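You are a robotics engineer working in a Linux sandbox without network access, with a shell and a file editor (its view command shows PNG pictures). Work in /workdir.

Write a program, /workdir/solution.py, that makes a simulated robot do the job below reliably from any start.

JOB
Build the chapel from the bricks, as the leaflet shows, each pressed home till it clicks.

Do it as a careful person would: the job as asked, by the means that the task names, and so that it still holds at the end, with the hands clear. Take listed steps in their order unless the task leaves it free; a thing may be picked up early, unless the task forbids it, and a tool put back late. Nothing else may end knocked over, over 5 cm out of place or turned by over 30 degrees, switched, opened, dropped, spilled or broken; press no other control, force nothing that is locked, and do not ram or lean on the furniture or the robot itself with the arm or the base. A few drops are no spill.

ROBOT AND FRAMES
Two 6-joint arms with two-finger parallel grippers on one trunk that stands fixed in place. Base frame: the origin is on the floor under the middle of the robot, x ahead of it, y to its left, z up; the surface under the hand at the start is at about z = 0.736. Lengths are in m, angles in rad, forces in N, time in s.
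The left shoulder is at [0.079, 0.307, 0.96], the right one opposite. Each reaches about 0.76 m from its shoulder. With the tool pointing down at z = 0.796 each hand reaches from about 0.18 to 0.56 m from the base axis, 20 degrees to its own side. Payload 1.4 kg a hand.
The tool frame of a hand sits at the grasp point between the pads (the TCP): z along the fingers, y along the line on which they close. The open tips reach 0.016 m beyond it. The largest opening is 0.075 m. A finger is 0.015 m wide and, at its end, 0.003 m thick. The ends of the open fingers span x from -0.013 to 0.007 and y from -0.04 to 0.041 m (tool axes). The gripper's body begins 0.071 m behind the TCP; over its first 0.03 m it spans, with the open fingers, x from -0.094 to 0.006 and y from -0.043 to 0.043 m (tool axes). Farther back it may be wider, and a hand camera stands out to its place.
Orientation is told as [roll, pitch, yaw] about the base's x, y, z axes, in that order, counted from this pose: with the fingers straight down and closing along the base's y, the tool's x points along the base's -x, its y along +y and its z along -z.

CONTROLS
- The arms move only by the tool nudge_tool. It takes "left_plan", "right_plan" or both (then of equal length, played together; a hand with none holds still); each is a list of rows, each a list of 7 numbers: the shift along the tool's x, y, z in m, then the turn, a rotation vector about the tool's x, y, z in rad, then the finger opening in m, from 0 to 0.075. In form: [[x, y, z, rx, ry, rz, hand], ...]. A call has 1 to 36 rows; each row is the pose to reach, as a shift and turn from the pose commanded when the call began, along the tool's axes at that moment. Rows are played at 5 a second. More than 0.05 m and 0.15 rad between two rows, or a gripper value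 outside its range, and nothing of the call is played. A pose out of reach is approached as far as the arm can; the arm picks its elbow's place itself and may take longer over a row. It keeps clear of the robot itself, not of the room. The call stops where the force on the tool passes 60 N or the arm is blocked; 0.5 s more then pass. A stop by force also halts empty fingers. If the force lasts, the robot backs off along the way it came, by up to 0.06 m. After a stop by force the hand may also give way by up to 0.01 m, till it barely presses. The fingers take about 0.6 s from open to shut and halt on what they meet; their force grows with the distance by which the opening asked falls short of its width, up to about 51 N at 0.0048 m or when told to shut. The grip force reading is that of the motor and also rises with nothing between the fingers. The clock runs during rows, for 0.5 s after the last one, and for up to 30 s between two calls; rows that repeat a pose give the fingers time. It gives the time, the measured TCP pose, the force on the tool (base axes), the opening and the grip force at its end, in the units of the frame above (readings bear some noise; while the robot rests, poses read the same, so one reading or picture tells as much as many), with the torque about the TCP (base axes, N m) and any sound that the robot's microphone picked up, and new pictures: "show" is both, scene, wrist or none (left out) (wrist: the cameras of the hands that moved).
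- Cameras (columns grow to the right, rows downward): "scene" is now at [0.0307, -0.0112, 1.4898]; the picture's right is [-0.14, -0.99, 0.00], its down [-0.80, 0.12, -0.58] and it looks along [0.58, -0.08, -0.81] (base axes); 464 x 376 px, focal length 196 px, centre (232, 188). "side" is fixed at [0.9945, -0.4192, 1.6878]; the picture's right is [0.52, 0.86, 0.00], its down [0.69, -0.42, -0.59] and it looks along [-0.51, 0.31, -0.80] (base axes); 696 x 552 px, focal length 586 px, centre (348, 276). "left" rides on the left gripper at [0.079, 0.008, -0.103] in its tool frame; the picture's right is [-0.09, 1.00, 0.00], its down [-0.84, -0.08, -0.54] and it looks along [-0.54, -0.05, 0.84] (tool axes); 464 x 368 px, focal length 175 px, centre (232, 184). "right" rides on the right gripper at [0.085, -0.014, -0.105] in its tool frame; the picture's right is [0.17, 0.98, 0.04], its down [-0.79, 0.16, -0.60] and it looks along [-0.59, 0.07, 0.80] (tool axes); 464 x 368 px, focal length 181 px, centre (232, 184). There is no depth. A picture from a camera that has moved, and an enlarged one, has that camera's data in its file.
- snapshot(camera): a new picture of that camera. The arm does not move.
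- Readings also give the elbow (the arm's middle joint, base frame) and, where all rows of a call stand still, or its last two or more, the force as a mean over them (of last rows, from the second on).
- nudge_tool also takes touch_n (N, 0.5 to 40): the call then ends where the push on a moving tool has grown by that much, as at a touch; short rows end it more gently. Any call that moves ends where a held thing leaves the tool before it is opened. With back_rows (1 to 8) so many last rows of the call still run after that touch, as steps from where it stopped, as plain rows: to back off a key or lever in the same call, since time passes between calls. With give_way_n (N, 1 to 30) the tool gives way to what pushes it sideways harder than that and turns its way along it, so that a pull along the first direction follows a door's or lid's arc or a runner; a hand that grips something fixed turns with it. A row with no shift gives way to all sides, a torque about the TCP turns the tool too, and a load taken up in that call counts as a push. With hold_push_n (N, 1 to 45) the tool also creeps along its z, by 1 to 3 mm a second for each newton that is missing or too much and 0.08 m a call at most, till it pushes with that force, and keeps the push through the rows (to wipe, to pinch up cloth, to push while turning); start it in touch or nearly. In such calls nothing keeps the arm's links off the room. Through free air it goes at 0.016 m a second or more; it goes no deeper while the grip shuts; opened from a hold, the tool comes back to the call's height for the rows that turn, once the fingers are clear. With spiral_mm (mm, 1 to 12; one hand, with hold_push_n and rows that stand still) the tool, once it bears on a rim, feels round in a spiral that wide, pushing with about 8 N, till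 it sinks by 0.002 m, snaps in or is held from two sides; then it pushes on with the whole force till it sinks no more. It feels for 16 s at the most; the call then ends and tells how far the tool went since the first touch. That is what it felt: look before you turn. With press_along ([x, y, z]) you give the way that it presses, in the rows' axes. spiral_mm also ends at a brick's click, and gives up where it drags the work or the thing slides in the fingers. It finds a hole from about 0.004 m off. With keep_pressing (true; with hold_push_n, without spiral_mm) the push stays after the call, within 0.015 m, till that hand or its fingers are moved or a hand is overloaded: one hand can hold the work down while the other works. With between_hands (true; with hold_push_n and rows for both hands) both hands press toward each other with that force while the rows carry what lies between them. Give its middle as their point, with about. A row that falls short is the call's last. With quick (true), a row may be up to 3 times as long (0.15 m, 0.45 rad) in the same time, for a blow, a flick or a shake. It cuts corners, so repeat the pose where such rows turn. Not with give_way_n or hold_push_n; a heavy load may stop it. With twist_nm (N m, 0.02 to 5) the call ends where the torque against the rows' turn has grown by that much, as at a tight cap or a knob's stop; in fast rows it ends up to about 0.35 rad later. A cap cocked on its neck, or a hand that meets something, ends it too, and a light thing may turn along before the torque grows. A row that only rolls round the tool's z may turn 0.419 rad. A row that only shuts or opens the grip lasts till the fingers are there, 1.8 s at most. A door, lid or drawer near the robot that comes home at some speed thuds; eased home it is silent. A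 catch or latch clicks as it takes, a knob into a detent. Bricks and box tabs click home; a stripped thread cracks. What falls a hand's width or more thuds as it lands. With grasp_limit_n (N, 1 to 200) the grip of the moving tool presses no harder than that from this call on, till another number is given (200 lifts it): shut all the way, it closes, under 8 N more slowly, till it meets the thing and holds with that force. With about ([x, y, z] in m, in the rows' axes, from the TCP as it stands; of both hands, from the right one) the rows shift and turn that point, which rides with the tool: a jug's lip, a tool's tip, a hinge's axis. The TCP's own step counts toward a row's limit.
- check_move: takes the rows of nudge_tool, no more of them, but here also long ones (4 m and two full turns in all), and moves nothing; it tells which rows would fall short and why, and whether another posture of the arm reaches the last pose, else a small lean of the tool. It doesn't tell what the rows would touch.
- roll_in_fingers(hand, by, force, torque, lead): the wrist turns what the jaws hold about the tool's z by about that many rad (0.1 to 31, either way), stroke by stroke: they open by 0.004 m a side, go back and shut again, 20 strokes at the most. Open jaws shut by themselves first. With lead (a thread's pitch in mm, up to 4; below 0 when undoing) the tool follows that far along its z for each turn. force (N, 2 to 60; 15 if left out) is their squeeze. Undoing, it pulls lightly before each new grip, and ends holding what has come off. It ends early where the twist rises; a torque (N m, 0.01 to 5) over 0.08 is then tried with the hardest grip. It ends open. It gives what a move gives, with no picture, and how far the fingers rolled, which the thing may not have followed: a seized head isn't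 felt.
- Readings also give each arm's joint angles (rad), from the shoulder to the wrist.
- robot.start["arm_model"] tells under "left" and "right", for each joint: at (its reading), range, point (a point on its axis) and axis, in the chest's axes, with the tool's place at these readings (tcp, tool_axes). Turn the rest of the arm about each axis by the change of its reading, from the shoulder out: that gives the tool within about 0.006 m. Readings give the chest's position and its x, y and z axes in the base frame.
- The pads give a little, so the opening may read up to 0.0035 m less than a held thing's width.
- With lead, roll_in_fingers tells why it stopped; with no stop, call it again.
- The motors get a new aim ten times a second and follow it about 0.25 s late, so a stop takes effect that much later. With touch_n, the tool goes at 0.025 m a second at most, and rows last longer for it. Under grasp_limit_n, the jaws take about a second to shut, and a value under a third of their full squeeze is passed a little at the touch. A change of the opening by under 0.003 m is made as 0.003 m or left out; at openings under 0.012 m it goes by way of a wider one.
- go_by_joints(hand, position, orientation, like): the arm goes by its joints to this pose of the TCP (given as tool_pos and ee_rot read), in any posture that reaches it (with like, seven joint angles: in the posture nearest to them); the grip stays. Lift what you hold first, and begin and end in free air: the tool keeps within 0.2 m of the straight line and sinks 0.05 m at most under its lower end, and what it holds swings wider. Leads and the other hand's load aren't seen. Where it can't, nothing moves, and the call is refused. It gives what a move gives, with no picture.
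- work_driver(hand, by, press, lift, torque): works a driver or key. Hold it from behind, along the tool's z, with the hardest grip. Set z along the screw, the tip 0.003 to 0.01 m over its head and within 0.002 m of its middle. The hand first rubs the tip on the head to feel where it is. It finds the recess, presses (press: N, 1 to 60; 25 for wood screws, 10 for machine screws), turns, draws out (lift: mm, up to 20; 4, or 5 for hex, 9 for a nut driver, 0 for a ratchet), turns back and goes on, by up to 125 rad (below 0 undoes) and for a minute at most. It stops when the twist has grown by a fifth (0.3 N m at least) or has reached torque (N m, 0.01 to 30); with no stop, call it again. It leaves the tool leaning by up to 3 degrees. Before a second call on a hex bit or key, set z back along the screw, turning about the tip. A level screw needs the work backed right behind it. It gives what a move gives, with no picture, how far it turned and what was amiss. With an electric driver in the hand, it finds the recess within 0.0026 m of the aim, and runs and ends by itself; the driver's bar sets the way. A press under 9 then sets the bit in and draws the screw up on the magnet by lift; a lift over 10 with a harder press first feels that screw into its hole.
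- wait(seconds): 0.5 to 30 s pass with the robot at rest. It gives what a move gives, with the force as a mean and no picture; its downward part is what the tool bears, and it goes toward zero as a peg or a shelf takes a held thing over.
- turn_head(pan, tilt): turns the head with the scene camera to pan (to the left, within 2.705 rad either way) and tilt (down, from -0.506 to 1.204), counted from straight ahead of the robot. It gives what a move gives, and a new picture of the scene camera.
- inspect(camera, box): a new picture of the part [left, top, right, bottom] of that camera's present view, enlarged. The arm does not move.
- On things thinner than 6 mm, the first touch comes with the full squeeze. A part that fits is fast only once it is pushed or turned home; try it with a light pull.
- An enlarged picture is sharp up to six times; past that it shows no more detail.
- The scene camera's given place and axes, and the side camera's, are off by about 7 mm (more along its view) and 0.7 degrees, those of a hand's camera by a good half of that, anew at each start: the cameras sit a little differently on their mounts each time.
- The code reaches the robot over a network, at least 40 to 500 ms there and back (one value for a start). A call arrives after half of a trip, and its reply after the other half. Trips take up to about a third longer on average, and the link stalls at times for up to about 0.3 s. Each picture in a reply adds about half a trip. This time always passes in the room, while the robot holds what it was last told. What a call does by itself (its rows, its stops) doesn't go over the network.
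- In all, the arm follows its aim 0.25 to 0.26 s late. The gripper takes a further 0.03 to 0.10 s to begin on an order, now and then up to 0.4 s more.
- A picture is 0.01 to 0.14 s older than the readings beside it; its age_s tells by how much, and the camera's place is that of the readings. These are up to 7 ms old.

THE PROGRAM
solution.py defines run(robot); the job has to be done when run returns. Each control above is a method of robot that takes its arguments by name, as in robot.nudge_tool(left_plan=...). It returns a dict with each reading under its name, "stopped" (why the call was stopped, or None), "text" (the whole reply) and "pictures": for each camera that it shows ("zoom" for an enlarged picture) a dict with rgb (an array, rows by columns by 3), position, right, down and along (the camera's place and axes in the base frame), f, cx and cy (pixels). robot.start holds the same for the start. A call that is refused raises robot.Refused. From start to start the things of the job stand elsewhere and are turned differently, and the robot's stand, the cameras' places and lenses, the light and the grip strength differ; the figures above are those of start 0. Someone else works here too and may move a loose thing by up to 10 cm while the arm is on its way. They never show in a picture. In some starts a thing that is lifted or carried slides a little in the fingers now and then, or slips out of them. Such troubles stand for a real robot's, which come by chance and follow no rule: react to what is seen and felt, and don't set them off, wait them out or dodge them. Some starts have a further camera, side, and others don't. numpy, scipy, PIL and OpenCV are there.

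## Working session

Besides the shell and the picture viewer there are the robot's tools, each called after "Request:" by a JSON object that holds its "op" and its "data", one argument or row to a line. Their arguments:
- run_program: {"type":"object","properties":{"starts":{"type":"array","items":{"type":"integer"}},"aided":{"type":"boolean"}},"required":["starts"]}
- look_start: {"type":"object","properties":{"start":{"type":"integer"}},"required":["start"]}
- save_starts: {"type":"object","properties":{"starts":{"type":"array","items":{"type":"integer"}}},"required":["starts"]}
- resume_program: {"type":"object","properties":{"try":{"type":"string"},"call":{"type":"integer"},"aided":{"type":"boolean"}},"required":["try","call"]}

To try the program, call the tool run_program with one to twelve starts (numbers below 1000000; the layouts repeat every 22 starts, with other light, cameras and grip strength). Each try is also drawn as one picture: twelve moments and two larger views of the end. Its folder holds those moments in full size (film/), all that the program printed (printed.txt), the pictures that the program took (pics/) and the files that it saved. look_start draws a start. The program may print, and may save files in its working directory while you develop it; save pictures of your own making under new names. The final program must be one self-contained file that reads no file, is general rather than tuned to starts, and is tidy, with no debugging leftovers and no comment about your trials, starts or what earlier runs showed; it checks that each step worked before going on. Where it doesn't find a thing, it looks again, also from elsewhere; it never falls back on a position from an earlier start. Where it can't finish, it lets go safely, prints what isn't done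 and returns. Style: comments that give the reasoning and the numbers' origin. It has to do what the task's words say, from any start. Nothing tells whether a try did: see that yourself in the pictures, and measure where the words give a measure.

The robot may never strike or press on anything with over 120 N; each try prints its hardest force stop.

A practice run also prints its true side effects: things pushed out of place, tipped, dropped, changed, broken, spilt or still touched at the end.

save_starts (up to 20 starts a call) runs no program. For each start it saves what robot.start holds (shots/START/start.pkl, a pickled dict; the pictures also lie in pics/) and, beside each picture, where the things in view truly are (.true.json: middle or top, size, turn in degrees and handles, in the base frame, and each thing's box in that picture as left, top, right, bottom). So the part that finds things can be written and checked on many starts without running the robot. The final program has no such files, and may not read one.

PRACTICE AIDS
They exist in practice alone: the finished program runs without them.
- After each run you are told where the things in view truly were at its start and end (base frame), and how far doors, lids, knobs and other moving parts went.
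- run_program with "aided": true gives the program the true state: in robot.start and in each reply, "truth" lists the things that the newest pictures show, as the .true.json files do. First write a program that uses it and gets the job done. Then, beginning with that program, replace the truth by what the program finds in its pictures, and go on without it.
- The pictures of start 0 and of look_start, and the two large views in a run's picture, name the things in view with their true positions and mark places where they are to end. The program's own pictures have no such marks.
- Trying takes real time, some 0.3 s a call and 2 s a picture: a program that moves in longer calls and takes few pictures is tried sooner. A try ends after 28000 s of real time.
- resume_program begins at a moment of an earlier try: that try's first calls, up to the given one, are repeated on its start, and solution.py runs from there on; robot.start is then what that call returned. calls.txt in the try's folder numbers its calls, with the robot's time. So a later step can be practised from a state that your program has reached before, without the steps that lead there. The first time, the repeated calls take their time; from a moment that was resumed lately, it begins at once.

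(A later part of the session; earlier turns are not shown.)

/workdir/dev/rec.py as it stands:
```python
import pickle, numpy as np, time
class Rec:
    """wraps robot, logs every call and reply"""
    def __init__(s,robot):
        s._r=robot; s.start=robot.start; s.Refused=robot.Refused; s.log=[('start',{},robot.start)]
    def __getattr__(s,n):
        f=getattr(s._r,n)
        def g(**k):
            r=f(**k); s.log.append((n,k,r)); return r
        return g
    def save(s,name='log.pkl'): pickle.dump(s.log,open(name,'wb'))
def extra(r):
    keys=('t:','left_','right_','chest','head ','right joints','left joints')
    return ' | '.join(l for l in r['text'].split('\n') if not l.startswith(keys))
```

Request:
{"op": "run_program", "data": {
  "starts": [17,4],
  "aided": true
}}

```text
start 17: the program crashed; ended at 153 s after 77 calls; force stops 0; side effects: chapel is still touched; chapel does not stay where it was left; picture: runs/013_start17/film.png
truly, at the start (base frame, m): green base plate middle [0.442, -0.087, 0.746], turned -100.0 degrees; beige two-by-two building tile middle [0.605, -0.353, 0.744], turned 68.0 degrees; brown two-by-two brick middle [0.619, -0.525, 0.752], turned 11.0 degrees; grey two-by-three brick middle [0.534, -0.259, 0.752], turned -66.0 degrees; grey two-by-three brick middle [0.602, -0.019, 0.752], turned -51.0 degrees; blue two-by-three brick middle [0.297, -0.467, 0.752], turned 175.0 degrees; brown two-by-two brick middle [0.42, 0.192, 0.752], turned 4.0 degrees; purple two-by-three brick middle [0.668, 0.222, 0.752], turned 75.0 degrees; white two-by-four brick middle [0.523, 0.034, 0.752], turned -157.0 degrees; white two-by-four brick middle [0.394, 0.314, 0.752], turned -149.0 degrees; red two-by-three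 sloped brick middle [0.423, -0.221, 0.752], turned -89.0 degrees; white two-by-two brick middle [0.64, -0.152, 0.752], turned 1.0 degrees; red two-by-three sloped brick middle [0.364, -0.223, 0.752], turned -84.0 degrees; light blue two-by-two brick middle [0.691, 0.016, 0.752], turned -108.0 degrees; red two-by-two building plate middle [0.421, -0.413, 0.746], turned -132.0 degrees; yellow one-by-two brick middle [0.44, 0.13, 0.752], turned 171.0 degrees
truly, at the end (base frame, m): green base plate middle [0.473, -0.016, 0.791], turned -107.0 degrees; beige two-by-two building tile middle [0.605, -0.353, 0.744], turned 68.0 degrees; brown two-by-two brick middle [0.619, -0.525, 0.752], turned 11.0 degrees; grey two-by-three brick middle [0.548, -0.253, 0.752], turned -66.0 degrees; grey two-by-three brick middle [0.602, -0.019, 0.752], turned -51.0 degrees; blue two-by-three brick middle [0.297, -0.467, 0.752], turned 175.0 degrees; brown two-by-two brick middle [0.42, 0.192, 0.752], turned 4.0 degrees; purple two-by-three brick middle [0.668, 0.222, 0.752], turned 75.0 degrees; white two-by-four brick middle [0.539, 0.043, 0.752], turned -157.0 degrees; white two-by-four brick middle [0.394, 0.314, 0.752], turned -149.0 degrees; red two-by-three sloped brick middle [0.423, -0.221, 0.752], turned -89.0 degrees; white two-by-two brick middle [0.64, -0.152, 0.752], turned 1.0 degrees; red two-by-three sloped brick middle [0.364, -0.223, 0.752], turned -84.0 degrees; light blue two-by-two brick middle [0.691, 0.016, 0.752], turned -108.0 degrees; red two-by-two building plate middle [0.421, -0.413, 0.746], turned -132.0 degrees; yellow one-by-two brick middle [0.44, 0.13, 0.752], turned 171.0 degrees
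held white two-by-two brick 0.44 [-51.9  21.3  27.6  -3.   12.5  -3. ]
touch [ 4.5  3.5  1.6  0.1 -2.4  0.1] [0.6, -0.7, 1.0]
1 (1, 0) [ 6.4  3.5  1.3  0.5 -2.8 -0.1] plate moved [ 2.   1.4 -0.3  0.   0.1 -0.3] [0.0, 0.7, 2.8] 
1 (-1, 0) [ 2.9  3.6 -3.   0.8 -3.3  0.7] plate moved [-3.2 -2.7  0.5  0.2  0.1 -0.3] [-3.0, -1.2, 1.4] 
1 (0, 1) [ 9.1  3.5 -2.3  0.8 -3.2  0.5] plate moved [ 0.8  2.9 -0.1 -0.  -0.1 -0.1] [-2.5, -0.4, 0.8] 
1 (0, -1) [ 5.3  3.5 -3.1  0.8 -1.9  0.7] plate moved [-2.1 -1.5 -0.1  0.1  0.2  0.2] [0.8, 0.2, 4.9] 
7 (1, 0) [ 6.7  3.3 -3.5  0.4 -2.7  0.5] plate moved [ 3.4  1.2 -1.5 -0.2 -0.4 -0.2] [0.8, 3.3, 14.0] 
7 (-1, 0) [ 7.6  3.7 -4.8  0.9 -1.3  0.8] plate moved [-3.3 -1.4  0.6  0.1  0.4  0.2] [-2.0, -1.7, 8.3] 
7 (0, 1) [11.6  3.6 -5.3  0.7 -1.2  0.5] plate moved [ 3.3  5.3  0.   0.  -0.1 -0.1] [-2.9, -0.2, 8.6] 
7 (0, -1) [16.7  3.8 -6.3  0.1 -1.3  0.8] plate moved [-2.6 -2.8 -0.4 -0.3 -0.2  0.4] [1.5, 1.1, 11.3] 
touch [ 1.1  1.9  2.9  0.1 -0.6  0.2] [-0.4, -1.5, 1.4]
spiral 19.1 [  5.   -0.6 -10.6  -3.9  -0.3  -0.4] plate moved [ 1.   0.8 -3.2 -0.4  0.6 -0.2] [-2.7, -1.6, 9.3] the right tool went since the first touch: [0.0003, -0.0007, -0.0001]
open [  3.    1.9 -12.1  -4.2   3.7   1.8] [-0.7, -0.3, 7.8] 
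held grey two-by-three brick 0.4 [ 14.6 -17.   36.    1.9  13.9  -0.6]
touch [-22.5  -0.9  10.5  -2.2   5.7  -3.1] [0.1, -0.3, 1.0]
spiral 19.5 [ -7.8 -13.1   1.3  -1.9   0.1   0.1] plate moved [-0.7  3.2 -5.5 -0.   0.8 -1.9] [3.2, 0.2, 10.1] the right tool went since the first touch: [0.002, 0.0016, -0.0015]
open [-15.4 -14.7  10.4  -2.9   2.9  -1.5] [1.8, 1.0, 7.9] 
Traceback (most recent call last):
  File "solution.py", line 7, in run
    try: go(robot)
         ~~^^^^^^^
  File "/workdir/dev/exp2.py", line 4, in go
    b.pick(key); b.aim_slot(slot)
    ~~~~~~^^^^^
  File "/workdir/dev/expbase.py", line 63, in pick
    t=min([t for t in s.TR if key in t['name'] and t not in s.used and t['centre'][1]*arm.side>0.05],key=lambda t:abs(norm(np.array(t['centre'][:2])-[.06,.3*arm.side])-.4)); s.used.append(t)
ValueError: min() iterable argument is empty

start 4: the program ran to its end; ended at 151 s after 97 calls; force stops 0; side effects: none; picture: runs/013_start4/film.png
truly, at the start (base frame, m): green base plate middle [0.375, 0.171, 0.74], turned 162.0 degrees; beige two-by-two building tile middle [0.684, -0.258, 0.738], turned -47.0 degrees; brown two-by-two brick middle [0.656, -0.099, 0.746], turned -94.0 degrees; grey two-by-three brick middle [0.499, 0.221, 0.746], turned 122.0 degrees; grey two-by-three brick middle [0.587, 0.264, 0.746], turned 76.0 degrees; blue two-by-three brick middle [0.693, 0.511, 0.746], turned -81.0 degrees; brown two-by-two brick middle [0.58, 0.019, 0.746], turned -48.0 degrees; purple two-by-three brick middle [0.685, 0.408, 0.746], turned 63.0 degrees; white two-by-four brick middle [0.515, 0.102, 0.746], turned -150.0 degrees; white two-by-four brick middle [0.513, -0.099, 0.746], turned 118.0 degrees; red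 two-by-three sloped brick middle [0.623, 0.185, 0.746], turned -11.0 degrees; white two-by-two brick middle [0.418, 0.269, 0.746], turned -155.0 degrees; red two-by-three sloped brick middle [0.237, -0.105, 0.746], turned 40.0 degrees; light blue two-by-two brick middle [0.503, 0.003, 0.746], turned 79.0 degrees; red two-by-two building plate middle [0.577, 0.138, 0.74], turned 88.0 degrees; yellow one-by-two brick middle [0.412, -0.065, 0.746], turned -106.0 degrees
truly, at the end (base frame, m): green base plate middle [0.375, 0.169, 0.74], turned 161.0 degrees; beige two-by-two building tile middle [0.684, -0.258, 0.738], turned -47.0 degrees; brown two-by-two brick middle [0.656, -0.099, 0.746], turned -94.0 degrees; grey two-by-three brick middle [0.343, 0.143, 0.757], turned 161.0 degrees; grey two-by-three brick middle [0.587, 0.264, 0.746], turned 76.0 degrees; blue two-by-three brick middle [0.693, 0.511, 0.746], turned -81.0 degrees; brown two-by-two brick middle [0.58, 0.019, 0.746], turned -48.0 degrees; purple two-by-three brick middle [0.685, 0.408, 0.746], turned 63.0 degrees; white two-by-four brick middle [0.395, 0.202, 0.757], turned 162.0 degrees; white two-by-four brick middle [0.513, -0.099, 0.746], turned 118.0 degrees; red two-by-three sloped brick middle [0.623, 0.185, 0.746], turned -11.0 degrees; white two-by-two brick middle [0.376, 0.17, 0.754], turned 161.0 degrees; red two-by-three sloped brick middle [0.237, -0.105, 0.746], turned 40.0 degrees; light blue two-by-two brick middle [0.503, 0.003, 0.746], turned 79.0 degrees; red two-by-two building plate middle [0.577, 0.138, 0.74], turned 88.0 degrees; yellow one-by-two brick middle [0.412, -0.065, 0.746], turned -106.0 degrees
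held white two-by-two brick 0.9 [ 1.1 -0.2 21.1  0.3 13.5  0. ]
touch [-0.1  3.7  3.9 -0.1  0.5 -0.1] [-1.9, 0.4, 4.3]
1 (1, 0) [-0.1  3.7  4.  -0.   0.5 -0. ] plate moved [ 0.2  0.3  0.2 -0.1 -0.1  0. ] [0.4, 0.3, 5.7] 
1 (-1, 0) [ 6.   3.4  4.8 -0.   0.4  0. ] plate moved [-0.1  0.   0.4 -0.  -0.  -0. ] [-1.5, -0.1, 0.4] 
1 (0, 1) [ 5.5  1.8  4.  -0.   0.5 -0.3] plate moved [ 0.1  1.6 -0.4 -0.   0.1 -0.2] [-0.4, 1.3, 0.8] 
1 (0, -1) [ 5.5  1.8  4.  -0.   0.5 -0.3] plate moved [-0.  -2.  -0.1  0.2  0.   0.2] [0.2, 0.6, 2.4] 
7 (1, 0) [ 5.5  1.8  3.9  0.1  0.2 -0.2] plate moved [ 1.2  1.  -0.9  0.  -0.2 -0.1] [0.2, -0.5, 13.3] 
7 (-1, 0) [ 6.6  1.7  4.2  0.   1.1 -0.3] plate moved [-1.3 -1.2  0.5 -0.   0.2  0.1] [-3.0, 0.6, 9.3] 
7 (0, 1) [ 6.6  1.7  4.2  0.1  1.1 -0.3] plate moved [ 0.7  3.3 -0.3  0.2 -0.1 -0.3] [-2.5, 1.7, 9.6] 
7 (0, -1) [ 6.6  1.7  4.2 -0.1  1.1 -0.3] plate moved [ 0.3 -3.7  0.  -0.3 -0.1  0.3] [-1.3, -1.8, 11.6] 
touch [ 0.6  0.   3.4 -0.1 -0.1 -0.1] [-0.5, -0.7, 1.9]
spiral 17.6 [ 0.7  0.1  2.1 -0.  -0.5 -0.1] plate moved [-0.   2.5 -0.1  0.  -0.  -0.4] [-2.5, 0.9, 8.3] the left tool went since the first touch: [-0.0001, -0.0004, -0.0007]
open [ 0.8 -0.   2.  -0.3 -0.5 -0.2] [0.2, 0.0, 0.8] 
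held grey two-by-three brick 0.92 [ 6.4 -0.2 24.4  0.3 14.4 -0.3]
touch [ 2.3 -1.1  9.2 -0.2 -0.3 -0.2] [-1.4, -0.5, 11.0]
spiral 17.0 [ 2.3 -1.1  9.2 -0.2 -0.4 -0.2] plate moved [-0.1  2.1  0.6  0.  -0.  -0.3] [-2.7, 0.9, 7.8] the left tool went since the first touch: [0.0, 0.0, 0.0]
open [ 1.9 -3.3  4.1  0.6  0.2  0.1] [-0.2, -0.4, 0.3] 
held white two-by-four brick 0.93 [ 6.8 -0.  24.1 -0.2 14.9 -0.1]
touch [10.   0.9  9.   1.  -3.8  0.7] [-2.3, 1.0, 10.5]
spiral 17.0 [10.4  0.8  8.8  0.9 -4.3  0.5] plate moved [-0.3  2.6  1.  -0.  -0.1 -0.3] [-1.4, 2.9, 10.7] the left tool went since the first touch: [0.0, 0.0, -0.0001]
open [ 9.9  3.9  3.   1.5 -1.8  0.9] [1.1, 0.1, 1.2] left hand out of reach, approached as far as the arm can: row 1 (row 1: the arm can't take that pose from this posture; short by 0.0 m and 0.052 rad)
```

```bash
cd /workdir; ls; ls src dev tmp runs; wc -l src/* dev/*.py; cat solution.py; cat src/a_geom.py
```

```text
dev
pics
runs
shots
solution.py
src
start0
tmp
dev:
__pycache__
exp1.py
exp2.py
expbase.py
kin.py
lib.py
mont.py
rec.py

runs:
003_start0
004_start11
005_start2
006_start1
006_start11
006_start13
006_start16
006_start3
006_start4
006_start6
006_start8
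007_start10
007_start15
007_start9
008_start2
008_start4
009_start2
010_start9
011_start16
011_start9
012_start16
012_start9
013_start17
013_start4

src:
a_geom.py
b_view.py
c_survey.py
d_arm.py

tmp:
a.png
b.png
cal.pkl
cal.py
f.py
f2.py
f3.py
f4.py
fing.pkl
found.pkl
j.py
k.py
k2.py
l.py
m.py
m0.png
m1.png
m2.png
o.py
o2.py
reg.py
reg2.py
st2.py
stat.py
t.py
t2.py
t3.py
t4.py
v.py
  156 src/a_geom.py
  175 src/b_view.py
  285 src/c_survey.py
  258 src/d_arm.py
   97 dev/exp1.py
   24 dev/exp2.py
   88 dev/expbase.py
   40 dev/kin.py
   14 dev/lib.py
    8 dev/mont.py
   14 dev/rec.py
 1159 total
import glob, sys
sys.path.insert(0,'/workdir/dev')
from rec import *
for _f in sorted(glob.glob('/workdir/src/*.py'))+['/workdir/dev/expbase.py','/workdir/dev/exp2.py']: exec(compile(open(_f).read(),_f,'exec'),globals())
def run(robot):
    robot=Rec(robot)
    try: go(robot)
    finally: robot.save()
import cv2
import numpy as np
from scipy.optimize import linear_sum_assignment
from scipy.spatial import ConvexHull
from scipy.spatial.transform import Rotation

cv2.setNumThreads(1)
UP = np.array([0.0, 0.0, 1.0])


# ---------------------------------------------------------------- poses (4 x 4 matrices)

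def pose(position=(0, 0, 0), turn=(0, 0, 0)):
    """A pose from a place and a rotation vector or matrix."""
    out = np.eye(4)
    turn = np.asarray(turn, float)
    out[:3, :3] = turn if turn.ndim == 2 else cv2.Rodrigues(turn)[0]
    out[:3, 3] = position
    return out


def flat(x, y, z, yaw):
    return pose((x, y, z), (0, 0, yaw))


def inverse(frame):
    return pose(-frame[:3, :3].T @ frame[:3, 3], frame[:3, :3].T)


def apply(frame, points):
    return np.asarray(points) @ frame[:3, :3].T + frame[:3, 3]


def shifted(frame, by):
    return pose(frame[:3, 3] + by, frame[:3, :3])


def turn_of(frame):
    return Rotation.from_matrix(frame[:3, :3]).as_rotvec()


def yaw_of(frame):
    return np.arctan2(frame[1, 0], frame[0, 0])


def wrap(angle, period=2 * np.pi):
    return (angle + period / 2) % period - period / 2


def norm(vector):
    return np.linalg.norm(vector, axis=-1)


# ---------------------------------------------------------------- the bricks

# Measured on the bricks: twice the size of the common small ones, with hollow studs.
PITCH, BRICK, THIN = 0.016, 0.0192, 0.0064
STUD_RADIUS, HOLE_RADIUS, STUD_HEIGHT = 0.0047, 0.003, 0.0041
PLAY = 0.0001        # each side lies this far inside the stud grid
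SLOPE_LIP = 0.0034   # height of a roof brick's low end


class Solid:
    """A convex body: its corners, face planes and the edges between the faces."""

    def __init__(self, corners):
        self.corners = np.array(corners, float)
        planes = np.unique(ConvexHull(self.corners).equations.round(7) + 0.0, axis=0)
        self.normals, self.offsets = planes[:, :3], planes[:, 3]
        on_face = np.abs(self.corners @ self.normals.T + self.offsets) < 1e-6
        self.faces = [np.flatnonzero(column) for column in on_face.T]
        self.edges = []
        for a in range(len(self.corners)):
            for b in range(a):
                shared = np.flatnonzero(on_face[a] & on_face[b])
                if len(shared) == 2:
                    self.edges.append((a, b, *shared))

    def hides(self, eye, points, margin=-0.0003):
        """Which points are behind the body, grown by margin, as seen from eye."""
        start = self.normals @ eye + self.offsets - margin
        rate = (points - eye) @ self.normals.T
        with np.errstate(divide='ignore', invalid='ignore'):
            cross = -start / rate
        enter = np.where(rate < 0, cross, 0).max(axis=1)
        leave = np.where(rate >= 0, cross, 1).min(axis=1)
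        return enter < np.minimum(leave, 1)


class Shape(Solid):
    """A brick; the origin is the middle of its underside, x runs along its length."""

    def __init__(self, name, long, wide, height, studded=True, sloped=False):
        self.name, self.height, self.sloped = name, height, sloped
        self.half = np.array([long, wide]) * PITCH / 2 - PLAY
        x, y = self.half
        profile = [(-x, 0), (x, 0), (x, height), (-x, height)]
        columns = range(long)
        if sloped:   # the high end, with the one row of studs, is at +x
            profile[3:] = [(x + PLAY - PITCH, height), (-x, SLOPE_LIP)]
            columns = [long - 1]
        super().__init__([(u, side, z) for u, z in profile for side in (-y, y)])
        self.studs = np.array([((i - (long - 1) / 2) * PITCH, (j - (wide - 1) / 2) * PITCH, height + STUD_HEIGHT)
                               for i in columns for j in range(wide) if studded]).reshape(-1, 3)
        # the turn after which the shape looks the same again
        self.period = 2 * np.pi if sloped else np.pi / 2 if long == wide else np.pi
        self.middle = np.array([0, 0, height / 2])

    def outline(self, eye, step):
        """Edge samples that face the eye: rows of point, tangent, sign and weight.

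        The sign tells on which side of a stud's ring the picture is brighter; the ring's top is
        brighter than its hole and its wall. A body's edges have sign 0: either side may be.
        """
        rows = []
        facing = self.normals @ eye + self.offsets > 0
        for a, b, one, other in self.edges:
            if facing[one] or facing[other]:
                along = self.corners[b] - self.corners[a]
                count = max(1, round(norm(along) / step))
                block = np.zeros((count, 8))
                block[:, :3] = self.corners[a] + np.outer((np.arange(count) + 0.5) / count, along)
                block[:, 3:6] = along / norm(along)
                blunt = self.normals[one] @ self.normals[other] > 0.7
                block[:, 7] = 0.3 if blunt else 1.0
                rows.append(block)
        if len(self.studs) and eye[2] > self.height + STUD_HEIGHT:
            for radius, sign in ((HOLE_RADIUS, 1), (STUD_RADIUS, -1)):
                count = max(8, round(2 * np.pi * radius / step))
                angle = np.arange(count) * 2 * np.pi / count
                ring = np.zeros((count, 8))
                ring[:, 0], ring[:, 1] = radius * np.cos(angle), radius * np.sin(angle)
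                ring[:, 3], ring[:, 4], ring[:, 6], ring[:, 7] = -np.sin(angle), np.cos(angle), sign, 1.0
                rows.append((ring + np.pad(self.studs, ((0, 0), (0, 5)))[:, None]).reshape(-1, 8))
        rows = np.vstack(rows)
        return rows[~self.studs_hide(eye, rows[:, :3])]

    def studs_hide(self, eye, points):
        hidden = np.zeros(len(points), bool)
        top = self.height + STUD_HEIGHT
        if len(self.studs) and eye[2] > top:
            low = np.flatnonzero(points[:, 2] < top - 0.001)
            for level in (top, top - STUD_HEIGHT / 2):
                share = (level - eye[2]) / (points[low, 2] - eye[2])
                passing = eye[:2] + share[:, None] * (points[low, :2] - eye[:2])
                hidden[low] |= (norm(passing[:, None] - self.studs[:, :2]) < STUD_RADIUS + 0.0004).any(axis=1)
        return hidden


BASE = Shape('base plate', 10, 6, THIN)
TILE = Shape('2x2 tile', 2, 2, THIN, studded=False)
PLATE = Shape('2x2 plate', 2, 2, THIN)
SLOPE = Shape('2x3 sloped brick', 3, 2, BRICK, sloped=True)
B22, B23, B24 = (Shape(f'2x{n} brick', n, 2, BRICK) for n in (2, 3, 4))
B12, B14 = (Shape(f'1x{n} brick', n, 1, BRICK) for n in (2, 4))
SMALL_SHAPES = (TILE, PLATE, SLOPE, B22, B23, B24, B12, B14)
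```

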